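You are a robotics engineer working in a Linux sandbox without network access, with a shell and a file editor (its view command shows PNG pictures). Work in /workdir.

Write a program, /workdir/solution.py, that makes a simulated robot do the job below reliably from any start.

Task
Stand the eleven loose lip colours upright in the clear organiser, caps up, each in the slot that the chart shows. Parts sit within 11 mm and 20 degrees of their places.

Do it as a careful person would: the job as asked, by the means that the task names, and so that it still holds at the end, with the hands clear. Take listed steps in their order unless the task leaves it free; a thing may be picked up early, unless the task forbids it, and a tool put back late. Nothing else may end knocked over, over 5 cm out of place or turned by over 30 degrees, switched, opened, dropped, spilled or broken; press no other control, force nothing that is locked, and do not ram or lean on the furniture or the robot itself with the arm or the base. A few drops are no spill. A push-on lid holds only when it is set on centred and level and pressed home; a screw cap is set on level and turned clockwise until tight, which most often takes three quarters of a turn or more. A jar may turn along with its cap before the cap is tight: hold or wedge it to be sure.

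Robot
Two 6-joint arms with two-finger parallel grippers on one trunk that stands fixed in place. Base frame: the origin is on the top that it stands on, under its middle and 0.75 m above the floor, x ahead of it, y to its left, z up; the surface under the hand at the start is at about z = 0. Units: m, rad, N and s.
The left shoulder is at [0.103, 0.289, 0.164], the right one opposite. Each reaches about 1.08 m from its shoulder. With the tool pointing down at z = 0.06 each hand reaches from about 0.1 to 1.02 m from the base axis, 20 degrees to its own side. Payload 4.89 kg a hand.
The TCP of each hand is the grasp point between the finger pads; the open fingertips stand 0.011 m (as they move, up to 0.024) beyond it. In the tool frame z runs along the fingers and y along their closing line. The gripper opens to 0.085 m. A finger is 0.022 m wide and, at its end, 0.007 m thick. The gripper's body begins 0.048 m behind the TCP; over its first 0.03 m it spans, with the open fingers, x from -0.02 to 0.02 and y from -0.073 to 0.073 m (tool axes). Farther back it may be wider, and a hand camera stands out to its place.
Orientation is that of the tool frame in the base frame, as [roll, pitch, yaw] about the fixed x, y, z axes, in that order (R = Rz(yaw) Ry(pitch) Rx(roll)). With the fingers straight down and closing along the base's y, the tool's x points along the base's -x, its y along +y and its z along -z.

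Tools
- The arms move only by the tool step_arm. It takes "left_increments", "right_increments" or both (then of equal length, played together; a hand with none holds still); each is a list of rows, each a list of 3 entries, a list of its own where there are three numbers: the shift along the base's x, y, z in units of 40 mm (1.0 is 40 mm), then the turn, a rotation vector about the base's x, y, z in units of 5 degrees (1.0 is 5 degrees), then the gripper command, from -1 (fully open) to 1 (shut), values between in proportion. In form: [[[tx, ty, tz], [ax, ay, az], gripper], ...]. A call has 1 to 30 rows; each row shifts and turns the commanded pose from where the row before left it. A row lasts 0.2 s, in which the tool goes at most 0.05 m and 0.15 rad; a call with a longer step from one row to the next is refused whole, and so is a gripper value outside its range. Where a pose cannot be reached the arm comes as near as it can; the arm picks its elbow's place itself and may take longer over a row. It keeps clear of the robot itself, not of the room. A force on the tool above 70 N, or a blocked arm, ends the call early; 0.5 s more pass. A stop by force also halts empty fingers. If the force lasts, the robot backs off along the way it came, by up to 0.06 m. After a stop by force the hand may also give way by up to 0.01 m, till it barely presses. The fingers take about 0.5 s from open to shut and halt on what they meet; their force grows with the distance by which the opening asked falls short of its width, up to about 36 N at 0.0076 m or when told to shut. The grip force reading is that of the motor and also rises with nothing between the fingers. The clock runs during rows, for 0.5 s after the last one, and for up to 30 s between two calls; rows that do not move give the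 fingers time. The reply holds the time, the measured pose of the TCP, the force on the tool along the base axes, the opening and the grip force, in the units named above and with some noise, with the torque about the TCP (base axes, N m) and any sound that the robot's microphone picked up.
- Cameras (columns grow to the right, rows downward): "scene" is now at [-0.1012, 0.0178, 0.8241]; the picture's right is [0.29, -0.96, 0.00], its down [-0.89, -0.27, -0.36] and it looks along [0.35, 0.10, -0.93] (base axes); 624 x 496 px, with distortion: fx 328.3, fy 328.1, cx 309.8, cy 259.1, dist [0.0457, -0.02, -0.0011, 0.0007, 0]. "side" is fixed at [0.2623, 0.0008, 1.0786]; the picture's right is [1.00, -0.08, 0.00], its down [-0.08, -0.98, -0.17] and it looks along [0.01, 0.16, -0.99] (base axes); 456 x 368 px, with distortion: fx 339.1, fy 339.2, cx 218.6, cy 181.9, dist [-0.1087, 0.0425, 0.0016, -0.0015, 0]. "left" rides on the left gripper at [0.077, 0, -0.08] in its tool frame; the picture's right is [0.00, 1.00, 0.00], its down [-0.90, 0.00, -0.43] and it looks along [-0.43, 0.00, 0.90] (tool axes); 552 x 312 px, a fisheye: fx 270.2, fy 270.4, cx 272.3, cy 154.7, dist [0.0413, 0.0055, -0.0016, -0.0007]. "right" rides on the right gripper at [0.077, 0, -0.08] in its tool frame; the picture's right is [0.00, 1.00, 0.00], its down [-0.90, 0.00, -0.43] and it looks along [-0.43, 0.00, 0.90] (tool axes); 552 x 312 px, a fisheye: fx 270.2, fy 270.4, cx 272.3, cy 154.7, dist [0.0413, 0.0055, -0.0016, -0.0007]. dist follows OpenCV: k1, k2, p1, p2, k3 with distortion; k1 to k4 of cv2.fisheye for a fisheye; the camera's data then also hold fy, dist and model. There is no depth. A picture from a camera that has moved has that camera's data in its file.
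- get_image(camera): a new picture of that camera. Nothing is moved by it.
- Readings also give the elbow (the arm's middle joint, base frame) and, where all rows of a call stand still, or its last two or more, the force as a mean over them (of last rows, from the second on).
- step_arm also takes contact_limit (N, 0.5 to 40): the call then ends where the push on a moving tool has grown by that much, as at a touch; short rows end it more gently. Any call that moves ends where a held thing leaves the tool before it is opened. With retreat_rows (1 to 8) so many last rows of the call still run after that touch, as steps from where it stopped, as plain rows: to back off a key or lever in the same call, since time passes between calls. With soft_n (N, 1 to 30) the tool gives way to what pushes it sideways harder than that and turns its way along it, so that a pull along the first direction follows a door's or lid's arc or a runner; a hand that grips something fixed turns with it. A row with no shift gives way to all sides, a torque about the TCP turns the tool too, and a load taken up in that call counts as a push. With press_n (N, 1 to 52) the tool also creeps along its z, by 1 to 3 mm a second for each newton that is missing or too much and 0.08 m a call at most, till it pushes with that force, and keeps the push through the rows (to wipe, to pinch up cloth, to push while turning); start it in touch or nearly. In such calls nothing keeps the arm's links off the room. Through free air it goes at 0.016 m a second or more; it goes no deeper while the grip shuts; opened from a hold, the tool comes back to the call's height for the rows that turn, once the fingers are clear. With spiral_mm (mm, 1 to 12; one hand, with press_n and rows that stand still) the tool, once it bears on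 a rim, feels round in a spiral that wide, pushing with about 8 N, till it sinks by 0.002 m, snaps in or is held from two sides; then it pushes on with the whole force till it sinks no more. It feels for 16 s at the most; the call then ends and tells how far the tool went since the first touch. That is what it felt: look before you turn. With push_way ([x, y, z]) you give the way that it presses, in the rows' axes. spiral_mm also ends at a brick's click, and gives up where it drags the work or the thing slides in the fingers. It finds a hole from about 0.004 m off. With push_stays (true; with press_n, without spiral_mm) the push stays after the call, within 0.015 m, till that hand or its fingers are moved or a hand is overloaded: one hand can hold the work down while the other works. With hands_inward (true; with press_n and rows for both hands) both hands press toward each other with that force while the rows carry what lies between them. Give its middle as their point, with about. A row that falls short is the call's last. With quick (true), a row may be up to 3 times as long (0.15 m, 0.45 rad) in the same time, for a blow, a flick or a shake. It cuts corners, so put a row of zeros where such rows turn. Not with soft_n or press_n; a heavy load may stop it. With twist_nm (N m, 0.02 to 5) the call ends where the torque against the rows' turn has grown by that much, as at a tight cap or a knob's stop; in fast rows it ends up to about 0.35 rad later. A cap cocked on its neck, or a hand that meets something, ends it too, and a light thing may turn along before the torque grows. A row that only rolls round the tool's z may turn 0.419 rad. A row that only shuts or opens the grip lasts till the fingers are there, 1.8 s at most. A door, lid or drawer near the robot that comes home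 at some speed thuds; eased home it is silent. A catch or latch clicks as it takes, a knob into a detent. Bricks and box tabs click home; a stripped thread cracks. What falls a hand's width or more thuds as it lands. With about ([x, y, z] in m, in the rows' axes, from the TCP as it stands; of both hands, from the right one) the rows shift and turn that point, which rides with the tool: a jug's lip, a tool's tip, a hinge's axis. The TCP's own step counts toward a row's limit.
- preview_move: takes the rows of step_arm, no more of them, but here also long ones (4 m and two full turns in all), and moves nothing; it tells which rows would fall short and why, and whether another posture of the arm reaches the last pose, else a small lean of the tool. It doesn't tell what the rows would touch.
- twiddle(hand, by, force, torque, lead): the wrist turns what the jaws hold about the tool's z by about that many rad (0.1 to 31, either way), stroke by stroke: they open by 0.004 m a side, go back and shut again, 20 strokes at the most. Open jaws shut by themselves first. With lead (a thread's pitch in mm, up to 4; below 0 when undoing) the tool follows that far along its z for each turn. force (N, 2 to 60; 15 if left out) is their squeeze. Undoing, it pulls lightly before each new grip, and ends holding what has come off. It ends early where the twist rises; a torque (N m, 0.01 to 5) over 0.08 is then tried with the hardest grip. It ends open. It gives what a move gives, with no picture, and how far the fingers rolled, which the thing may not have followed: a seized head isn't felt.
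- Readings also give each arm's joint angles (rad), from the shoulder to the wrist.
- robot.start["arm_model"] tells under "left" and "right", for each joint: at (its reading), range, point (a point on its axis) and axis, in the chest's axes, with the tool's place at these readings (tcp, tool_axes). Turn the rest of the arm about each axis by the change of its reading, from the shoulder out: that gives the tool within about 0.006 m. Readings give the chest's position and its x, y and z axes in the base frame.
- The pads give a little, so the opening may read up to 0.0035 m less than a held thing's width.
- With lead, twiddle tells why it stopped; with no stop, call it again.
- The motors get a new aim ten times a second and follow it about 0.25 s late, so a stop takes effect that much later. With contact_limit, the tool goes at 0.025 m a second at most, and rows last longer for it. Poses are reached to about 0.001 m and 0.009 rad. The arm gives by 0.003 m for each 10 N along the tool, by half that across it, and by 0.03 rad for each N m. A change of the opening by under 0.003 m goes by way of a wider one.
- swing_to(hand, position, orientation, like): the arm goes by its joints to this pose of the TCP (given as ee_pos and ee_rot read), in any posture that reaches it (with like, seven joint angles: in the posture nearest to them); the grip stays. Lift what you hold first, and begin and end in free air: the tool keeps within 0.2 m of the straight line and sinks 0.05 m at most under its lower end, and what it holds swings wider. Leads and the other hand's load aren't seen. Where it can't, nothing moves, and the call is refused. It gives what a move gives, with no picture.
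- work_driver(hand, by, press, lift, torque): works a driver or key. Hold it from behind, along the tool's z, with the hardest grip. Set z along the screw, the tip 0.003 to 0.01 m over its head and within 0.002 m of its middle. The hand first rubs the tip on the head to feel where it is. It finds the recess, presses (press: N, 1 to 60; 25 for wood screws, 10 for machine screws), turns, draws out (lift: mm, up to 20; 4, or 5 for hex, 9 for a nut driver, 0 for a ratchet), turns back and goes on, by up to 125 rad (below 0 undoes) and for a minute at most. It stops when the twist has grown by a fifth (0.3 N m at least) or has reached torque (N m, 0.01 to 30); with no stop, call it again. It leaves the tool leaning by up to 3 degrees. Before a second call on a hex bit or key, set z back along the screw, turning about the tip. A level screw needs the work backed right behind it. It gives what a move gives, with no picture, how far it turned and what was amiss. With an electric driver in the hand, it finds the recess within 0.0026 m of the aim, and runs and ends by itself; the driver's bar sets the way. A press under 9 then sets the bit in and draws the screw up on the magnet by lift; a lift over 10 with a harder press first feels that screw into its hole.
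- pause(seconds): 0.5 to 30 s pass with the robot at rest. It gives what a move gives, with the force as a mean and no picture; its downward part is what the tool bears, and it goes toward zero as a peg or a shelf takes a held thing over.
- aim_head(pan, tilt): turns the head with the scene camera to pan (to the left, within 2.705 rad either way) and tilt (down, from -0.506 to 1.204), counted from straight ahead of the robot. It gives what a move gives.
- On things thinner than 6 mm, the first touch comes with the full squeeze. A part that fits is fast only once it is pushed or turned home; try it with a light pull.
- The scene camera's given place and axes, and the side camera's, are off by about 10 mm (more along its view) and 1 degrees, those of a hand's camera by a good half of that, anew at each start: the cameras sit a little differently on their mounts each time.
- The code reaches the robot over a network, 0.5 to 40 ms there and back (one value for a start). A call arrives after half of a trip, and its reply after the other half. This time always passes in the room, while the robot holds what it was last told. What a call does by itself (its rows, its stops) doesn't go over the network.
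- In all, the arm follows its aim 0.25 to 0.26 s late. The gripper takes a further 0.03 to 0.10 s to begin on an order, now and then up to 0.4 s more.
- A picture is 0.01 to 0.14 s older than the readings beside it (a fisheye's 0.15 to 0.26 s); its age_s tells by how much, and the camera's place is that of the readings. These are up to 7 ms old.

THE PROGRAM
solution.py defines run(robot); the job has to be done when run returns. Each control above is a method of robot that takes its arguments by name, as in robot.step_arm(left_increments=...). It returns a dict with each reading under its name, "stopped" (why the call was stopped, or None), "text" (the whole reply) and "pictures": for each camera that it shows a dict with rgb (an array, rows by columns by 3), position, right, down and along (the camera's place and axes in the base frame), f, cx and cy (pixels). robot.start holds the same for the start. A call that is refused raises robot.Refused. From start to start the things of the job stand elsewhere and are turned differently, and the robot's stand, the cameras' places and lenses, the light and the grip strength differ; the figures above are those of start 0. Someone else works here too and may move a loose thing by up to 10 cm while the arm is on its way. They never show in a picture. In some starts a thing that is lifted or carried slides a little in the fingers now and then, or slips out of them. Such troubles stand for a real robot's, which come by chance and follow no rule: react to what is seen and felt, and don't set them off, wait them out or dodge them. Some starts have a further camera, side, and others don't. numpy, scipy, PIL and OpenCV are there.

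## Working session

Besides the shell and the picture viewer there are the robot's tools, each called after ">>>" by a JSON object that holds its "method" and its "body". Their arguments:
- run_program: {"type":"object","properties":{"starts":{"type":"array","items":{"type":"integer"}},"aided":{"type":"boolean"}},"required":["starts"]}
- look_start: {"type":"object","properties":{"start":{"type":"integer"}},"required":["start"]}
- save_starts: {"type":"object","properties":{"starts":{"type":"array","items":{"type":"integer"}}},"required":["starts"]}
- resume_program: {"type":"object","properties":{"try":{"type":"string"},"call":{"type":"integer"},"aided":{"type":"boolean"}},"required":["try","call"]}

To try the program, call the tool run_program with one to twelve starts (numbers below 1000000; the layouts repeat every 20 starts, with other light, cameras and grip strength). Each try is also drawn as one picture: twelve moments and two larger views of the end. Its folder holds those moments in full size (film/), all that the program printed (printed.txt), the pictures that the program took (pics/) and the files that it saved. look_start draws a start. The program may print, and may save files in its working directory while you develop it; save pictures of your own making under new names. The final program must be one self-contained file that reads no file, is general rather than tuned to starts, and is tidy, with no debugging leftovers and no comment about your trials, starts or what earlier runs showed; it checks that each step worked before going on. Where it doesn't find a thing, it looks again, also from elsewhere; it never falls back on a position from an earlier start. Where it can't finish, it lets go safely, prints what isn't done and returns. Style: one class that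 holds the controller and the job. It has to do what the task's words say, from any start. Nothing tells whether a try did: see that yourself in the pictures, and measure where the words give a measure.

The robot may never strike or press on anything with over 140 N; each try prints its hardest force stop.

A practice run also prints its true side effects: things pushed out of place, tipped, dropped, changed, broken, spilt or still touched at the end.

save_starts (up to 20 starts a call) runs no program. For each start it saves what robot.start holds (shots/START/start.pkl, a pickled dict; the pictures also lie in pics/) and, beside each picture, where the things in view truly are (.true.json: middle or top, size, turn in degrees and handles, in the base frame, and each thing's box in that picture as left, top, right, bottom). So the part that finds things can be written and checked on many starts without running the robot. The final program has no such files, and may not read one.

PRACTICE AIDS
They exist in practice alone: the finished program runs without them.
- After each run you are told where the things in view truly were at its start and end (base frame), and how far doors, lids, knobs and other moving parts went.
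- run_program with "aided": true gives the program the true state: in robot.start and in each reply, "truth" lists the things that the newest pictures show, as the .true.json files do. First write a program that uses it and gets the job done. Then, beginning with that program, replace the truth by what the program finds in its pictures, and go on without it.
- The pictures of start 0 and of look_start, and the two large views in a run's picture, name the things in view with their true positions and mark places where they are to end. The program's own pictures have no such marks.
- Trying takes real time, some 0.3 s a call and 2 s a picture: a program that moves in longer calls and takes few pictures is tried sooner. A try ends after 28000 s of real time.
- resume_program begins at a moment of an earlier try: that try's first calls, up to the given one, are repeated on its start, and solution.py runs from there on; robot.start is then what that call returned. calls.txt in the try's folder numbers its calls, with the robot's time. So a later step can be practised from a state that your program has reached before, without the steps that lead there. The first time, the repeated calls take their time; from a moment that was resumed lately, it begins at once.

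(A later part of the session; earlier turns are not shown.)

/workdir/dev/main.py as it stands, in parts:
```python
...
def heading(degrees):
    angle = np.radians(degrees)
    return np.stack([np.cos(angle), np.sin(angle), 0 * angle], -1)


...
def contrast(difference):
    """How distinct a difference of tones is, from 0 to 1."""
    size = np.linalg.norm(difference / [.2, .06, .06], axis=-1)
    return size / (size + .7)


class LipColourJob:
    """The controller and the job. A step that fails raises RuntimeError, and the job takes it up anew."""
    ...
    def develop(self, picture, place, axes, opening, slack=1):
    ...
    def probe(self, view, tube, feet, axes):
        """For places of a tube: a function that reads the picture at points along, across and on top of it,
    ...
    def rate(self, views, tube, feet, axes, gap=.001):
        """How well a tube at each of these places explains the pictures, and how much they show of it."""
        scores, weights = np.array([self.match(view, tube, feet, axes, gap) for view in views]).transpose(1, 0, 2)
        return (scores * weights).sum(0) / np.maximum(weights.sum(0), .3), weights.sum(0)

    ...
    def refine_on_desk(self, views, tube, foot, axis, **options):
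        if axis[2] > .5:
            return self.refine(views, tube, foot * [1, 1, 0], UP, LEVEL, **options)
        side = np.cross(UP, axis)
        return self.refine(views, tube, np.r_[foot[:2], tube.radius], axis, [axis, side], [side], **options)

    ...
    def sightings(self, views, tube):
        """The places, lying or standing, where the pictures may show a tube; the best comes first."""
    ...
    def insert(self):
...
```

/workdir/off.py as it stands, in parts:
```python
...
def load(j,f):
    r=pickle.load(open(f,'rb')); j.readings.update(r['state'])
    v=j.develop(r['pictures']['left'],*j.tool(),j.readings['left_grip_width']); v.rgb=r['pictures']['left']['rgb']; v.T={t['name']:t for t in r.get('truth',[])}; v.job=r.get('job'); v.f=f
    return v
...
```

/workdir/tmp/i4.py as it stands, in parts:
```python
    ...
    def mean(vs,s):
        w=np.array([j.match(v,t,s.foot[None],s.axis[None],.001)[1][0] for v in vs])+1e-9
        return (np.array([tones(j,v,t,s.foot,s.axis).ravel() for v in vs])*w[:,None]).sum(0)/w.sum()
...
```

```bash
cd /workdir && cat > tmp/l223.py <<'EOF'
import json,glob,numpy as np,cv2
fs=sorted(glob.glob('runs/048_start223/pics/*_left.json'),key=lambda f:int(f.split('/')[-1].split('_')[0]))
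sel=[]
for f in fs:
    j=json.load(open(f))
    p=np.array(j['position']);a=np.array(j['along'])
    t=p-a*p[2]/a[2]
    n=f.split('/')[-1][:-10]
    near=np.linalg.norm(t[:2]-[.173,-.162])<.08
    if near: sel.append(f[:-5]+'.png')
    print(n,np.round(p,2),np.round(t[:2],3),'*' if near else '') if near or int(n)>750 else None
ims=[]
for f in sel[-16:]:
    im=cv2.imread(f); cv2.putText(im,f.split('/')[-1],(5,20),0,.7,(0,255,255),2); ims.append(im)
while len(ims)%3: ims.append(ims[0]*0)
cv2.imwrite('tmp/m223.png',np.vstack([np.hstack(ims[i:i+3]) for i in range(0,len(ims),3)]))
EOF
python tmp/l223.py; tail -3 runs/048_start223/calls.txt | cut -c1-150; sed -n 452,527p solution.py; ls dev tmp/*.py | head -120
```

```text
152 [ 0.1  -0.16  0.19] [ 0.196 -0.166] *
157 [ 0.15 -0.16  0.27] [ 0.197 -0.162] *
222 [ 0.09 -0.16  0.22] [ 0.195 -0.164] *
270 [ 0.1  -0.16  0.19] [ 0.191 -0.165] *
274 [ 0.15 -0.16  0.27] [ 0.196 -0.163] *
337 [ 0.09 -0.15  0.22] [ 0.196 -0.162] *
525 [ 0.14 -0.2   0.19] [ 0.229 -0.211] *
595 [ 0.1  -0.16  0.19] [ 0.194 -0.168] *
599 [ 0.15 -0.17  0.27] [ 0.198 -0.166] *
660 [ 0.09 -0.16  0.22] [ 0.196 -0.166] *
689 [ 0.12 -0.12  0.19] [ 0.206 -0.115] *
729 [ 0.1  -0.16  0.19] [ 0.193 -0.165] *
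766 [ 0.13 -0.02  0.11] [ 0.422 -0.092] 
780 [ 0.14 -0.01  0.11] [ 0.439 -0.088] 
784 [ 0.26 -0.12  0.29] [ 0.363 -0.116] 
788 [0.22 0.   0.18] [ 0.372 -0.178] 
793 [ 0.21 -0.07  0.21] [ 0.371 -0.144] 
797 [ 0.14 -0.12  0.14] [ 0.462 -0.115] 
801 [ 0.21 -0.17  0.21] [ 0.371 -0.09 ] 
805 [ 0.22 -0.23  0.18] [ 0.371 -0.052] 
752 918.3 s get_image
753 923.4 s preview_move
754 926.1 s step_arm
    # ------------------------------------------------------------------ seeing

    def look(self, slack=1):
        """Let the arm settle and take a picture with the left hand's camera."""
        self.readings.update(self.robot.pause(seconds=.5))
        picture = self.robot.get_image(camera="left")["pictures"]["left"]
        return self.develop(picture, *self.tool(), self.readings["left_grip_width"], slack)

    def develop(self, picture, place, axes, opening, slack=1):
        logs = np.log(cv2.GaussianBlur(picture["rgb"].astype(np.float32), (0, 0), .6) + 8)
        view = SimpleNamespace(
            origin=np.array(picture["position"]), tool=(place, axes), opening=opening, grey=logs.mean(2), slack=slack,
            axes=Rotation.from_matrix(np.array([picture[k] for k in ("right", "down", "along")]).T).as_matrix(),
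            focal=np.array([picture["f"], picture["fy"]]), centre=np.array([picture["cx"], picture["cy"]]),
            distortion=np.array(picture["dist"], float))
        self.mask_fingers(view)
        tone = view.raw = logs @ TONES.T
        if self.desk_tint is None:
            self.desk_tint = np.median(tone[:150, 100:-100, 1:].reshape(-1, 2), 0)
        desk = view.valid * np.exp(-(((tone[..., 1:] - self.desk_tint) / .08) ** 2).sum(2))
        level = np.median(view.grey[desk >= min(.4, desk.max())])
        desk = desk * np.exp(-((view.grey - level - .15) / .5) ** 2)
        sums = cv2.resize(np.dstack([tone * desk[..., None], desk]).astype(np.float32), None, fx=.125, fy=.125,
                          interpolation=cv2.INTER_AREA)
        sums = cv2.GaussianBlur(sums, (0, 0), 3) + .01 * np.r_[level, self.desk_tint, 1]
        view.tone = (tone - cv2.resize(sums[..., :3] / sums[..., 3:], tone.shape[1::-1])).astype(np.float32)
        view.edges = self.edge_field(view)
        return view

    @staticmethod
    def edge_field(view):
        """For each pixel, a vector at twice the angle of the edges round it, as long as they are plain."""
        down, right = np.gradient(view.raw / np.float32([.2, .1, .1]), axis=(0, 1))
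        sums = np.stack([down ** 2 - right ** 2, -2 * down * right, down ** 2 + right ** 2], 2).sum(3)
        sums = cv2.GaussianBlur(sums, (0, 0), 1.5)
        return sums[..., :2] / (sums[..., 2:] + .0025) * view.valid[..., None]

    def mask_fingers(self, view):
        view.valid = np.ones(view.grey.shape, np.float32)
        lattice = np.array(list(product((0, .5, 1), repeat=3)))
        for low, high in self.hand_boxes(view.opening)[:7]:
            self.hide(view, view.tool[0] + (low + lattice * (high - low)) @ view.tool[1].T)
        view.valid = cv2.erode(view.valid, np.ones((5, 5)))

    def hide(self, view, points, layer="valid"):
        cv2.fillConvexPoly(getattr(view, layer), cv2.convexHull(self.project(view, points).astype(np.int32)), 0)

    def eye(self, view, mount=None):
        mount = self.mount if mount is None else mount
        return view.origin + view.axes @ mount[:3], view.axes @ Rotation.from_rotvec(mount[3:]).as_matrix()

    def project(self, view, points, mount=None):
        origin, axes = self.eye(view, mount)
        local = (points - origin) @ axes
        radius = np.hypot(local[..., 0], local[..., 1]) + 1e-12
        angle = np.arctan2(radius, local[..., 2])
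        bent = angle * np.polyval(np.r_[view.distortion[::-1], 1], angle * angle)
        return local[..., :2] * (bent / radius)[..., None] * view.focal + view.centre

    def rays(self, view, pixels):
        flat = cv2.fisheye.undistortPoints(((pixels - view.centre) / view.focal)[None], np.eye(3), view.distortion)
        return unit(np.insert(flat[0], 2, 1, 1) @ self.eye(view)[1].T)

    @staticmethod
    def viewpoint(target, yaw, tilt, distance):
        """The pose that shows a point just ahead of the fingers."""
        return np.r_[target - tool_axes(yaw, tilt) @ (CAMERA + distance * SIGHT), yaw, tilt]

    def look_at(self, target, yaw, tilt, distance, slack=1):
        """Look at a point, from farther off where there is no room; None if the arm cannot get there."""
        for further in (0, .03, .07):
            pose = self.viewpoint(target, yaw, tilt, distance + further)
            if self.room([pose], self.finger_gap(), self.obstacles(), self.held, self.headroom)[0] > .005:
                return self.look(slack) if self.travel(pose) else None
        return None

tmp/a1.py
tmp/a10.py
tmp/a11.py
tmp/a12.py
tmp/a13.py
tmp/a2.py
tmp/a3.py
tmp/a4.py
tmp/a5.py
tmp/a6.py
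tmp/a7.py
tmp/a8.py
tmp/a9.py
tmp/b1.py
tmp/b2.py
tmp/c1.py
tmp/c2.py
tmp/d1.py
tmp/d2.py
tmp/d3.py
tmp/d4.py
tmp/ds.py
tmp/e.py
tmp/e1.py
tmp/e2.py
tmp/e3.py
tmp/e4.py
tmp/e5.py
tmp/e6.py
tmp/e7.py
tmp/e8.py
tmp/e9.py
tmp/f1.py
tmp/fin.py
tmp/fr.py
tmp/g1.py
tmp/g2.py
tmp/g3.py
tmp/g4.py
tmp/g5.py
tmp/g6.py
tmp/g7.py
tmp/g8.py
tmp/h1.py
tmp/h2.py
tmp/h3.py
tmp/i1.py
tmp/i2.py
tmp/i3.py
tmp/i4.py
tmp/i5.py
tmp/i6.py
tmp/i7.py
tmp/j1.py
tmp/j10.py
tmp/j11.py
tmp/j12.py
tmp/j2.py
tmp/j3.py
tmp/j4.py
tmp/j5.py
tmp/j6.py
tmp/j7.py
tmp/j8.py
tmp/j9.py
tmp/k1.py
tmp/k10.py
tmp/k11.py
tmp/k12.py
tmp/k14.py
tmp/k15.py
tmp/k16.py
tmp/k2.py
tmp/k3.py
tmp/k4.py
tmp/k5.py
tmp/k6.py
tmp/k7.py
tmp/k8.py
tmp/k9.py
tmp/l223.py
tmp/m1.py
tmp/m10.py
tmp/m11.py
tmp/m12.py
tmp/m13.py
tmp/m14.py
tmp/m15.py
tmp/m16.py
tmp/m17.py
tmp/m2.py
tmp/m3.py
tmp/m4.py
tmp/m5.py
tmp/m6.py
tmp/m7.py
tmp/m8.py
tmp/m9.py
tmp/main_before_job.py
tmp/n1.py
tmp/n2.py
tmp/n3.py
tmp/n4.py
tmp/nat.py
tmp/resume.py
tmp/s33.py
tmp/s34.py
tmp/s37.py

dev:
__pycache__
final_v10.py
final_v11.py
final_v12.py
final_v7.py
final_v8.py
hbase.py
hdata.py
hdrop.py
hlean.py
```

View /workdir/tmp/m223.png

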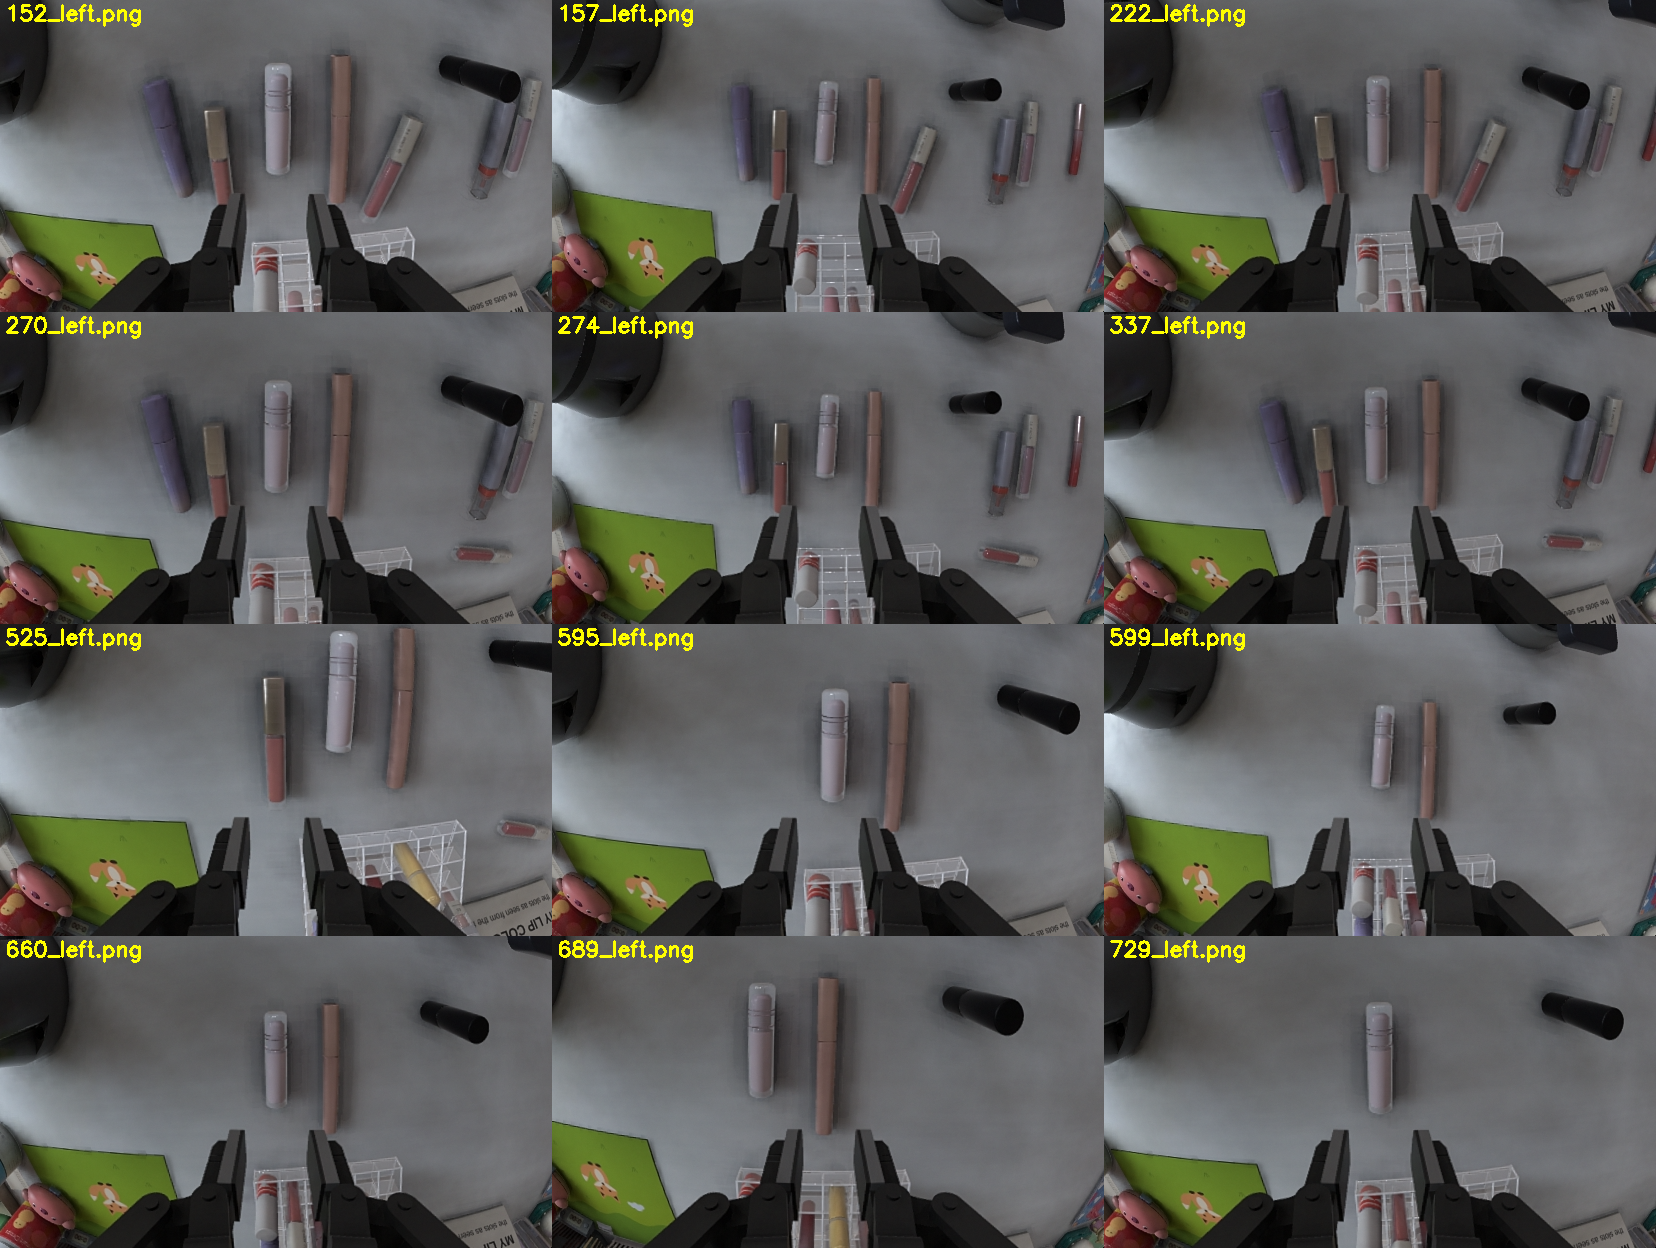

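```bash
cd /workdir && cat runs/048_start223/pics/152_left.json; echo; cat > tmp/p223.py <<'EOF'
import sys,json,glob,numpy as np,cv2,importlib
sys.path.insert(0,'/workdir'); sys.path.insert(0,'/workdir/dev')
from types import SimpleNamespace
import main as S
def job():
    r=SimpleNamespace(start={"arm_model":{"left":{"point":[[0.0,0.289,0]]}}})
    j=S.LipColourJob(r); return j
CA=np.array([[0,1,0],[-.9,0,-.43],[-.43,0,.9]]).T; CA=CA/np.linalg.norm(CA,axis=0)
def view(j,f,op=.03):
    d=json.load(open(f)); d['rgb']=cv2.imread(f[:-5]+'.png')[...,::-1].copy()
    R=np.array([d[k] for k in('right','down','along')]).T@CA.T
    p=np.array(d['position'])-R@S.CAMERA
    return j.develop(d,p,R,op)
if __name__=='__main__':
    j=job(); j.organiser=np.array([.3,-.115,0.])
    view(j,'runs/048_start223/pics/008_left.json',.085)
    t=[t for t in j.tubes if t.name.startswith('pale')][0]
    for n in (152,157,222,270,274,337,525,595,599,660,689,729):
        v=view(j,f'runs/048_start223/pics/{n}_left.json')
        s=j.refine_on_desk([v],t,np.array([.213,-.162,.009]),np.array([-1.,0,0]),steps=(.004,.002,.001))
        read=j.probe(v,t,s.foot[None],s.axis[None])[0]
        out=[]
        for lo,hi,w,*_ in t.bands:
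            ac=np.array([-1,-1,0,1,1])*w/2+np.array([-1,1,0,-1,1])*.001
            tone=read(lo+(hi-lo)*(np.arange(9)[None,:,None]+.5)/9,ac,np.sqrt(np.maximum(w*w/4-ac**2,0)))[0]
            e=np.sqrt(S.contrast(tone[:,:,[0,4]]-tone[:,:,[1,3]]).prod(2)).mean()
            out.append((np.round(tone[:,:,1:4].mean((0,1,2)),3),round(e,2)))
        print(n,round(s.score,3),np.round(s.middle,3),out)
        print('    others',[(round(x.score,2),np.round(x.middle[:2],2).tolist()) for x in j.sightings([v],t)[:4]])
EOF
python tmp/p223.py
```

```text
{"position": [0.104, -0.1604, 0.1912], "right": [0.0727, 0.9973, 0.0046], "down": [0.8984, -0.0675, 0.4339], "along": [0.4331, -0.0274, -0.9009], "f": 270.2, "cx": 272.3, "cy": 154.7, "fy": 270.4, "dist": [0.0413, 0.0055, -0.0016, -0.0007], "model": "fisheye", "age_s": 0.154}
Traceback (most recent call last):
  File "/workdir/tmp/p223.py", line 20, in <module>
    s=j.refine_on_desk([v],t,np.array([.213,-.162,.009]),np.array([-1.,0,0]),steps=(.004,.002,.001))
  File "/workdir/dev/main.py", line 788, in refine_on_desk
    return self.refine(views, tube, np.r_[foot[:2], tube.radius], axis, [axis, side], [side], **options)
           ~~~~~~~~~~~^^^^^^^^^^^^^^^^^^^^^^^^^^^^^^^^^^^^^^^^^^^^^^^^^^^^^^^^^^^^^^^^^^^^^^^^^^^^^^^^^^
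  File "/workdir/dev/main.py", line 777, in refine
    scores, shown = self.rate(views, tube, feet, axes, max(.001, 1.2 * step))
                    ~~~~~~~~~^^^^^^^^^^^^^^^^^^^^^^^^^^^^^^^^^^^^^^^^^^^^^^^^
  File "/workdir/dev/main.py", line 764, in rate
    scores, weights = np.array([self.match(view, tube, feet, axes, gap) for view in views]).transpose(1, 0, 2)
                                ~~~~~~~~~~^^^^^^^^^^^^^^^^^^^^^^^^^^^^^
  File "/workdir/dev/main.py", line 738, in match
    tone, valid = read(low + (high - low) * (np.arange(count)[None, :, None] + .5) / count, across,
                  ~~~~^^^^^^^^^^^^^^^^^^^^^^^^^^^^^^^^^^^^^^^^^^^^^^^^^^^^^^^^^^^^^^^^^^^^^^^^^^^^^
                       np.sqrt(np.maximum(width ** 2 / 4 - across ** 2, 0)))
                       ^^^^^^^^^^^^^^^^^^^^^^^^^^^^^^^^^^^^^^^^^^^^^^^^^^^^^
  File "/workdir/dev/main.py", line 725, in read
    valid = sample(view.valid, pixels) * ~self.is_behind_walls(points)
                                          ~~~~~~~~~~~~~~~~~~~~^^^^^^^^
  File "/workdir/dev/main.py", line 299, in is_behind_walls
    row, column = self.rim_grid(points)
                  ~~~~~~~~~~~~~^^^^^^^^
  File "/workdir/dev/main.py", line 296, in rim_grid
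    return np.moveaxis((points - self.on_rim(0, 0)) @ across, -1, 0)
                                 ~~~~~~~~~~~^^^^^^
  File "/workdir/dev/main.py", line 286, in on_rim
    x, y, yaw, rise = self.organiser if organiser is None else organiser
    ^^^^^^^^^^^^^^^
ValueError: not enough values to unpack (expected 4, got 3)
```

View /workdir/tmp/final_048.png

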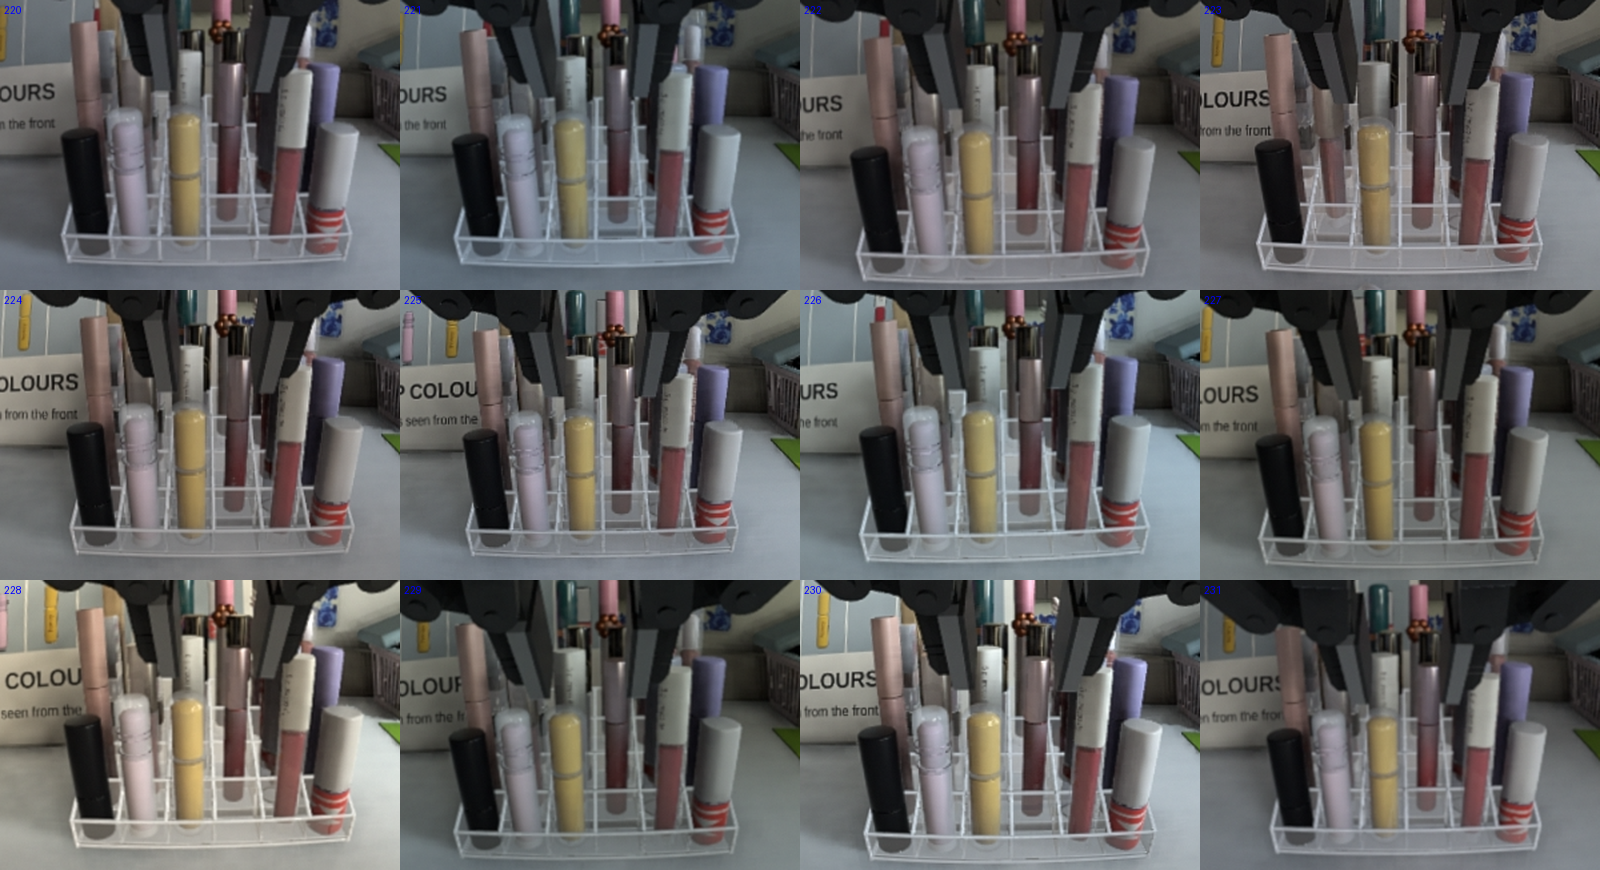

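```bash
cd /workdir && sed -i 's/np.array(\[.3,-.115,0.\])/np.array([.287,-.115,0.,S.RIM_RISE])/' tmp/p223.py && python tmp/p223.py
```

```text
152 0.279 [ 0.167 -0.155  0.009] [(array([-0.097,  0.057, -0.002], dtype=float32), np.float64(0.43)), (array([-0.18 ,  0.047,  0.01 ], dtype=float32), np.float64(0.49))]
    others [(np.float64(0.28), [0.17, -0.16]), (np.float64(0.26), [0.22, -0.08]), (np.float64(0.24), [0.19, 0.08]), (np.float64(0.23), [0.22, 0.07])]
157 0.372 [ 0.164 -0.157  0.009] [(array([-0.004,  0.06 ,  0.008], dtype=float32), np.float64(0.44)), (array([0.005, 0.04 , 0.023], dtype=float32), np.float64(0.53))]
    others [(np.float64(0.37), [0.16, -0.16]), (np.float64(0.3), [0.17, -0.16]), (np.float64(0.27), [0.2, 0.07]), (np.float64(0.25), [0.19, 0.09])]
222 0.348 [ 0.166 -0.156  0.009] [(array([-0.096,  0.063,  0.001], dtype=float32), np.float64(0.41)), (array([-0.055,  0.051,  0.015], dtype=float32), np.float64(0.46))]
    others [(np.float64(0.37), [0.16, -0.16]), (np.float64(0.35), [0.23, -0.09]), (np.float64(0.31), [0.23, -0.09]), (np.float64(0.3), [0.17, -0.16])]
270 0.366 [ 0.165 -0.16   0.009] [(array([0.145, 0.061, 0.012], dtype=float32), np.float64(0.53)), (array([0.091, 0.042, 0.022], dtype=float32), np.float64(0.51))]
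    others [(np.float64(0.36), [0.17, -0.16]), (np.float64(0.29), [0.17, -0.16]), (np.float64(0.27), [0.21, 0.07]), (np.float64(0.27), [0.16, -0.16])]
274 0.357 [ 0.165 -0.157  0.009] [(array([0.  , 0.06, 0.01], dtype=float32), np.float64(0.43)), (array([-0.005,  0.04 ,  0.018], dtype=float32), np.float64(0.52))]
    others [(np.float64(0.35), [0.16, -0.16]), (np.float64(0.3), [0.17, -0.16]), (np.float64(0.29), [0.21, 0.07]), (np.float64(0.24), [0.19, 0.08])]
337 0.345 [ 0.166 -0.157  0.009] [(array([-0.021,  0.055,  0.005], dtype=float32), np.float64(0.42)), (array([-0.033,  0.047,  0.016], dtype=float32), np.float64(0.47))]
    others [(np.float64(0.37), [0.17, -0.16]), (np.float64(0.31), [0.17, -0.16]), (np.float64(0.3), [0.17, -0.16]), (np.float64(0.29), [0.19, 0.07])]
525 0.222 [ 0.165 -0.16   0.009] [(array([0.163, 0.048, 0.011], dtype=float32), np.float64(0.52)), (array([0.13 , 0.024, 0.022], dtype=float32), np.float64(0.37))]
    others [(np.float64(0.23), [0.17, -0.15]), (np.float64(0.23), [0.2, -0.22]), (np.float64(0.2), [0.2, -0.12]), (np.float64(0.2), [0.2, -0.12])]
595 0.394 [ 0.165 -0.16   0.009] [(array([0.106, 0.065, 0.013], dtype=float32), np.float64(0.54)), (array([0.081, 0.04 , 0.026], dtype=float32), np.float64(0.49))]
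    others [(np.float64(0.38), [0.16, -0.16]), (np.float64(0.3), [0.16, -0.16]), (np.float64(0.3), [0.17, -0.16]), (np.float64(0.19), [0.22, -0.12])]
599 0.406 [ 0.165 -0.157  0.009] [(array([-0.015,  0.066,  0.009], dtype=float32), np.float64(0.47)), (array([-0.079,  0.043,  0.021], dtype=float32), np.float64(0.46))]
    others [(np.float64(0.41), [0.16, -0.16]), (np.float64(0.34), [0.17, -0.16]), (np.float64(0.18), [0.2, -0.12]), (np.float64(0.13), [0.28, -0.19])]
660 0.466 [ 0.165 -0.16   0.009] [(array([0.076, 0.074, 0.013], dtype=float32), np.float64(0.54)), (array([0.057, 0.051, 0.03 ], dtype=float32), np.float64(0.54))]
    others [(np.float64(0.46), [0.17, -0.16]), (np.float64(0.42), [0.17, -0.16]), (np.float64(0.34), [0.17, -0.16]), (np.float64(0.19), [0.14, -0.15])]
689 0.587 [ 0.165 -0.16   0.009] [(array([0.012, 0.085, 0.008], dtype=float32), np.float64(0.59)), (array([-0.01 ,  0.062,  0.023], dtype=float32), np.float64(0.55))]
    others [(np.float64(0.58), [0.16, -0.16]), (np.float64(0.41), [0.17, -0.16]), (np.float64(0.24), [0.14, -0.15]), (np.float64(0.22), [0.17, -0.15])]
729 0.481 [ 0.165 -0.16   0.009] [(array([0.064, 0.071, 0.016], dtype=float32), np.float64(0.56)), (array([0.045, 0.048, 0.03 ], dtype=float32), np.float64(0.51))]
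    others [(np.float64(0.46), [0.16, -0.16]), (np.float64(0.4), [0.16, -0.16]), (np.float64(0.37), [0.17, -0.16]), (np.float64(0.19), [0.14, -0.15])]
```

```bash
cd /workdir && python - <<'EOF'
import json,glob,numpy as np
fs=sorted(glob.glob('runs/048_start223/pics/*_left.json'),key=lambda f:int(f.split('/')[-1].split('_')[0]))
CA=np.array([[0,1,0],[-.9,0,-.43],[-.43,0,.9]]).T
o=[]
for f in fs:
    j=json.load(open(f)); R=np.array([j[k] for k in('right','down','along')]).T@CA.T
    p=np.array(j['position']);a=R@[-.32,0,.947]
    t=p-a*(p[2]-.008)/a[2]
    o.append(f"{f.split('/')[-1][:-10]}:({t[0]:.2f},{t[1]:.2f},h{p[2]:.2f})")
print(' '.join(o))
EOF
head -40 tmp/resume.py; ls dev; grep -l "calls.txt\|class Replay\|class Fake" tmp/*.py dev/*.py *.py
```

```text
000:(0.53,0.32,h0.44) 008:(0.26,0.17,h0.32) 012:(0.26,-0.03,h0.33) 015:(0.26,-0.23,h0.32) 020:(0.33,-0.11,h0.28) 025:(0.34,-0.13,h0.18) 029:(0.36,-0.12,h0.13) 034:(0.34,-0.09,h0.18) 039:(1.05,0.05,h0.32) 044:(0.32,0.10,h0.29) 048:(0.19,-0.06,h0.27) 053:(0.31,0.20,h0.12) 058:(0.33,0.16,h0.12) 069:(0.33,-0.21,h0.11) 085:(0.34,-0.20,h0.11) 090:(0.18,0.24,h0.20) 103:(0.21,0.20,h0.27) 108:(0.18,0.24,h0.20) 126:(0.31,0.07,h0.18) 136:(0.34,-0.14,h0.11) 148:(0.35,-0.12,h0.12) 152:(0.17,-0.16,h0.19) 157:(0.16,-0.16,h0.27) 161:(0.32,-0.12,h0.29) 165:(0.33,-0.14,h0.20) 170:(0.33,-0.12,h0.23) 174:(0.36,-0.12,h0.15) 178:(0.33,-0.11,h0.23) 183:(0.33,-0.10,h0.20) 187:(0.27,-0.12,h0.27) 192:(0.19,-0.06,h0.27) 196:(0.20,-0.27,h0.27) 200:(0.07,-0.22,h0.27) 205:(0.31,-0.32,h0.27) 209:(0.07,0.02,h0.27) 213:(0.32,0.10,h0.27) 218:(0.20,0.16,h0.27) 222:(0.16,-0.16,h0.22) 227:(0.32,-0.12,h0.29) 231:(0.33,-0.13,h0.17) 235:(0.33,-0.12,h0.21) 239:(0.36,-0.12,h0.13) 244:(0.33,-0.11,h0.21) 248:(0.33,-0.10,h0.18) 252:(0.21,-0.07,h0.20) 270:(0.16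,-0.16,h0.19) 274:(0.16,-0.16,h0.27) 278:(0.32,-0.11,h0.28) 282:(0.33,-0.14,h0.20) 287:(0.33,-0.12,h0.23) 291:(0.35,-0.12,h0.15) 295:(0.33,-0.11,h0.23) 299:(0.34,-0.10,h0.20) 304:(0.27,-0.12,h0.27) 308:(0.19,-0.06,h0.27) 312:(0.20,-0.27,h0.27) 316:(0.07,-0.22,h0.27) 320:(0.32,-0.32,h0.27) 325:(0.07,0.02,h0.27) 329:(0.32,0.10,h0.27) 333:(0.20,0.16,h0.27) 337:(0.16,-0.16,h0.22) 342:(0.22,-0.12,h0.12) 346:(0.17,-0.23,h0.13) 350:(0.18,-0.25,h0.20) 368:(0.27,0.17,h0.18) 379:(0.47,-0.22,h0.15) 391:(0.43,-0.18,h0.14) 395:(0.20,0.04,h0.16) 411:(0.27,0.03,h0.16) 422:(0.40,-0.25,h0.15) 435:(0.41,-0.22,h0.15) 439:(0.17,0.17,h0.19) 456:(0.26,0.17,h0.18) 468:(0.39,-0.23,h0.15) 478:(0.40,-0.20,h0.14) 482:(0.18,0.07,h0.19) 499:(0.27,0.17,h0.18) 509:(0.54,-0.22,h0.19) 521:(0.42,-0.16,h0.15) 525:(0.20,-0.21,h0.19) 543:(0.27,0.12,h0.18) 553:(0.39,-0.18,h0.15) 566:(0.40,-0.16,h0.15) 570:(0.31,0.07,h0.18) 579:(0.39,-0.19,h0.14) 590:(0.40,-0.18,h0.14) 595:(0.16,-0.17,h0.19) 599:(0.16,-0.17,h0.27) 603:(0.32,-0.12,h0.28) 607:(0.34,-0.14,h0.20) 611:(0.33,-0.12,h0.23) 615:(0.36,-0.11,h0.15) 619:(0.33,-0.11,h0.23) 623:(0.33,-0.09,h0.20) 627:(0.27,-0.12,h0.27) 631:(0.20,-0.28,h0.27) 636:(0.19,-0.06,h0.27) 640:(0.07,-0.21,h0.27) 644:(0.32,-0.32,h0.27) 648:(0.07,0.02,h0.27) 652:(0.32,0.10,h0.27) 656:(0.20,0.16,h0.27) 660:(0.16,-0.16,h0.22) 664:(0.32,-0.12,h0.28) 668:(0.33,-0.14,h0.20) 672:(0.33,-0.12,h0.23) 677:(0.36,-0.12,h0.15) 681:(0.33,-0.11,h0.23) 685:(0.33,-0.10,h0.20) 689:(0.18,-0.12,h0.19) 705:(0.31,0.08,h0.18) 715:(0.47,-0.12,h0.17) 725:(0.46,-0.10,h0.16) 729:(0.16,-0.16,h0.19) 743:(0.17,0.01,h0.15) 747:(0.13,0.03,h0.12) 766:(0.32,-0.07,h0.11) 780:(0.34,-0.06,h0.11) 784:(0.32,-0.12,h0.29) 788:(0.33,-0.13,h0.18) 793:(0.33,-0.13,h0.21) 797:(0.36,-0.12,h0.14) 801:(0.33,-0.11,h0.21) 805:(0.33,-0.10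,h0.18)
RESUME={'023_start33/state_624.pk': 969.2, '023_start19/state_683.pk': 1050.7}
__pycache__
final_v10.py
final_v11.py
final_v12.py
final_v7.py
final_v8.py
hbase.py
hdata.py
hdrop.py
hlean.py
hpush.py
hreach.py
hres.py
hrun.py
hshort.py
hstage.py
hstop.py
hx.py
main.py
v1.py
v10.py
v11.py
v12a.py
v12b.py
v12c.py
v13.py
v2.py
v3.py
v4.py
v5.py
v6.py
v7.py
v8.py
v9.py
tmp/j8.py
tmp/j9.py
```

```bash
cd /workdir && nproc && cat > tmp/pd.py <<'EOF'
import os; os.environ['OMP_NUM_THREADS']='1'; os.environ['OPENBLAS_NUM_THREADS']='1'
import sys; sys.path.insert(0,'/workdir/tmp')
from p223 import *
from multiprocessing import Pool
cv2.setNumThreads(1)
def one(d):
    j=job(); j.organiser=np.array([.6,-.115,0.,S.RIM_RISE])
    fs=sorted(glob.glob(d+'/pics/*_left.json'),key=lambda f:int(f.split('/')[-1].split('_')[0]))
    view(j,fs[1],.085)
    t=[t for t in j.tubes if t.name.startswith('pale')][0]
    base=t.bands.copy(); res=[]
    for f in fs[10:]:
        c=json.load(open(f)); R=np.array([c[k] for k in('right','down','along')]).T@CA.T
        p=np.array(c['position']);a=R@S.SIGHT; k=-(p[2]-.009)/a[2]
        if not .18<k<.2: continue
        m=p+k*a; v=view(j,f)
        t.bands[:]=base; t.bands[:,4]=(.085,.065)
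        g=np.array([(x,y,h) for x in np.arange(-.009,.01,.003) for y in np.arange(-.009,.01,.003) for h in range(0,360,6)])
        ax=S.heading(g[:,2]); ft=m+np.c_[g[:,:2],0*g[:,0]]-.04*ax
        sc=j.rate([v],t,ft,ax,.0025)[0]; b=sc.argmax()
        if sc[b]<.08: continue
        out=[]
        for tones in ((.1,.08),(.09,.07)):
            t.bands[:,4]=tones
            s=j.refine_on_desk([v],t,ft[b],ax[b],steps=(.002,.001)); out.append(round(float(s.score),2))
        read=j.probe(v,t,s.foot[None],s.axis[None])[0]; tn=[]
        for lo,hi,w,*_ in t.bands:
            ac=np.array([-1,0,1])*(w/2-.001)
            tn.append(round(float(read(lo+(hi-lo)*(np.arange(9)[None,:,None]+.5)/9,ac,np.sqrt(w*w/4-ac**2))[0].mean((0,1,2))[1]),3))
        res.append((out,tn,f.split('/')[-1][:3]))
    return d,sorted(res,reverse=True)[:3]
if __name__=='__main__':
    with Pool(os.cpu_count()) as P:
        for d,r in P.imap(one,sorted(glob.glob('runs/04[68]_start*'))): print(d[-3:],r,flush=True)
EOF
timeout 120 python tmp/pd.py
```

```text
2
178 [([0.59, 0.56], [0.103, 0.081], '157'), ([0.44, 0.48], [0.072, 0.074], '139'), ([0.28, 0.3], [0.07, 0.086], '303')]
179 [([0.6, 0.61], [0.09, 0.075], '137'), ([0.53, 0.52], [0.091, 0.083], '156'), ([0.29, 0.29], [0.113, 0.053], '337')]
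181 [([0.49, 0.47], [0.085, 0.076], '159'), ([0.47, 0.52], [0.069, 0.055], '140'), ([0.3, 0.3], [0.118, 0.058], '312')]
182 [([0.62, 0.61], [0.091, 0.069], '137'), ([0.57, 0.53], [0.1, 0.082], '155'), ([0.25, 0.26], [0.069, 0.062], '297')]
184 [([0.55, 0.54], [0.087, 0.084], '154'), ([0.47, 0.49], [0.083, 0.064], '135'), ([0.39, 0.4], [0.074, 0.074], '297')]
185 [([0.63, 0.64], [0.094, 0.073], '135'), ([0.58, 0.56], [0.098, 0.088], '155'), ([0.3, 0.29], [0.093, 0.076], '302')]
186 [([0.65, 0.62], [0.108, 0.082], '132'), ([0.53, 0.54], [0.09, 0.072], '151'), ([0.27, 0.27], [0.11, 0.023], '271')]
188 [([0.61, 0.59], [0.1, 0.062], '134'), ([0.56, 0.53], [0.111, 0.072], '152'), ([0.28, 0.27], [0.092, 0.05], '298')]
190 [([0.48, 0.49], [0.09, 0.071], '177'), ([0.44, 0.48], [0.072, 0.049], '132'), ([0.43, 0.44], [0.086, 0.065], '150')]
191 [([0.49, 0.54], [0.066, 0.064], '141'), ([0.46, 0.45], [0.089, 0.078], '160'), ([0.24, 0.23], [0.091, 0.121], '621')]
192 [([0.61, 0.59], [0.098, 0.081], '137'), ([0.51, 0.48], [0.1, 0.085], '157'), ([0.23, 0.22], [0.06, 0.08], '300')]
193 [([0.58, 0.59], [0.084, 0.077], '139'), ([0.5, 0.49], [0.091, 0.077], '157'), ([0.26, 0.26], [0.08, 0.089], '303')]
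220 [([0.56, 0.57], [0.093, 0.072], '154'), ([0.53, 0.54], [0.083, 0.062], '135'), ([0.32, 0.32], [0.093, 0.094], '303')]
221 [([0.51, 0.49], [0.093, 0.081], '154'), ([0.41, 0.48], [0.064, 0.049], '135'), ([0.34, 0.34], [0.125, 0.06], '303')]
222 [([0.65, 0.64], [0.097, 0.085], '138'), ([0.56, 0.54], [0.087, 0.083], '158'), ([0.29, 0.29], [0.083, 0.108], '302')]
223 [([0.48, 0.54], [0.072, 0.048], '729'), ([0.39, 0.45], [0.065, 0.038], '595'), ([0.37, 0.43], [0.062, 0.042], '270')]
224 [([0.56, 0.56], [0.083, 0.077], '156'), ([0.48, 0.54], [0.074, 0.058], '137'), ([0.3, 0.3], [0.087, 0.111], '303')]
225 [([0.6, 0.61], [0.084, 0.074], '130'), ([0.52, 0.5], [0.084, 0.077], '148'), ([0.28, 0.29], [0.087, 0.044], '288')]
226 [([0.57, 0.56], [0.099, 0.073], '151'), ([0.54, 0.57], [0.09, 0.064], '134'), ([0.25, 0.24], [0.126, 0.067], '310')]
227 [([0.62, 0.64], [0.09, 0.077], '161'), ([0.57, 0.55], [0.103, 0.084], '180'), ([0.24, 0.24], [0.088, 0.085], '343')]
228 [([0.55, 0.59], [0.084, 0.064], '136'), ([0.55, 0.56], [0.08, 0.08], '154'), ([0.29, 0.29], [0.107, 0.073], '313')]
229 [([0.59, 0.61], [0.09, 0.068], '141'), ([0.57, 0.54], [0.097, 0.08], '159'), ([0.27, 0.27], [0.082, 0.081], '300')]
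230 [([0.57, 0.57], [0.105, 0.073], '155'), ([0.55, 0.59], [0.084, 0.062], '137'), ([0.29, 0.29], [0.111, 0.028], '274')]
231 [([0.49, 0.5], [0.088, 0.067], '155'), ([0.39, 0.42], [0.064, 0.051], '136'), ([0.3, 0.31], [0.071, 0.079], '306')]
```

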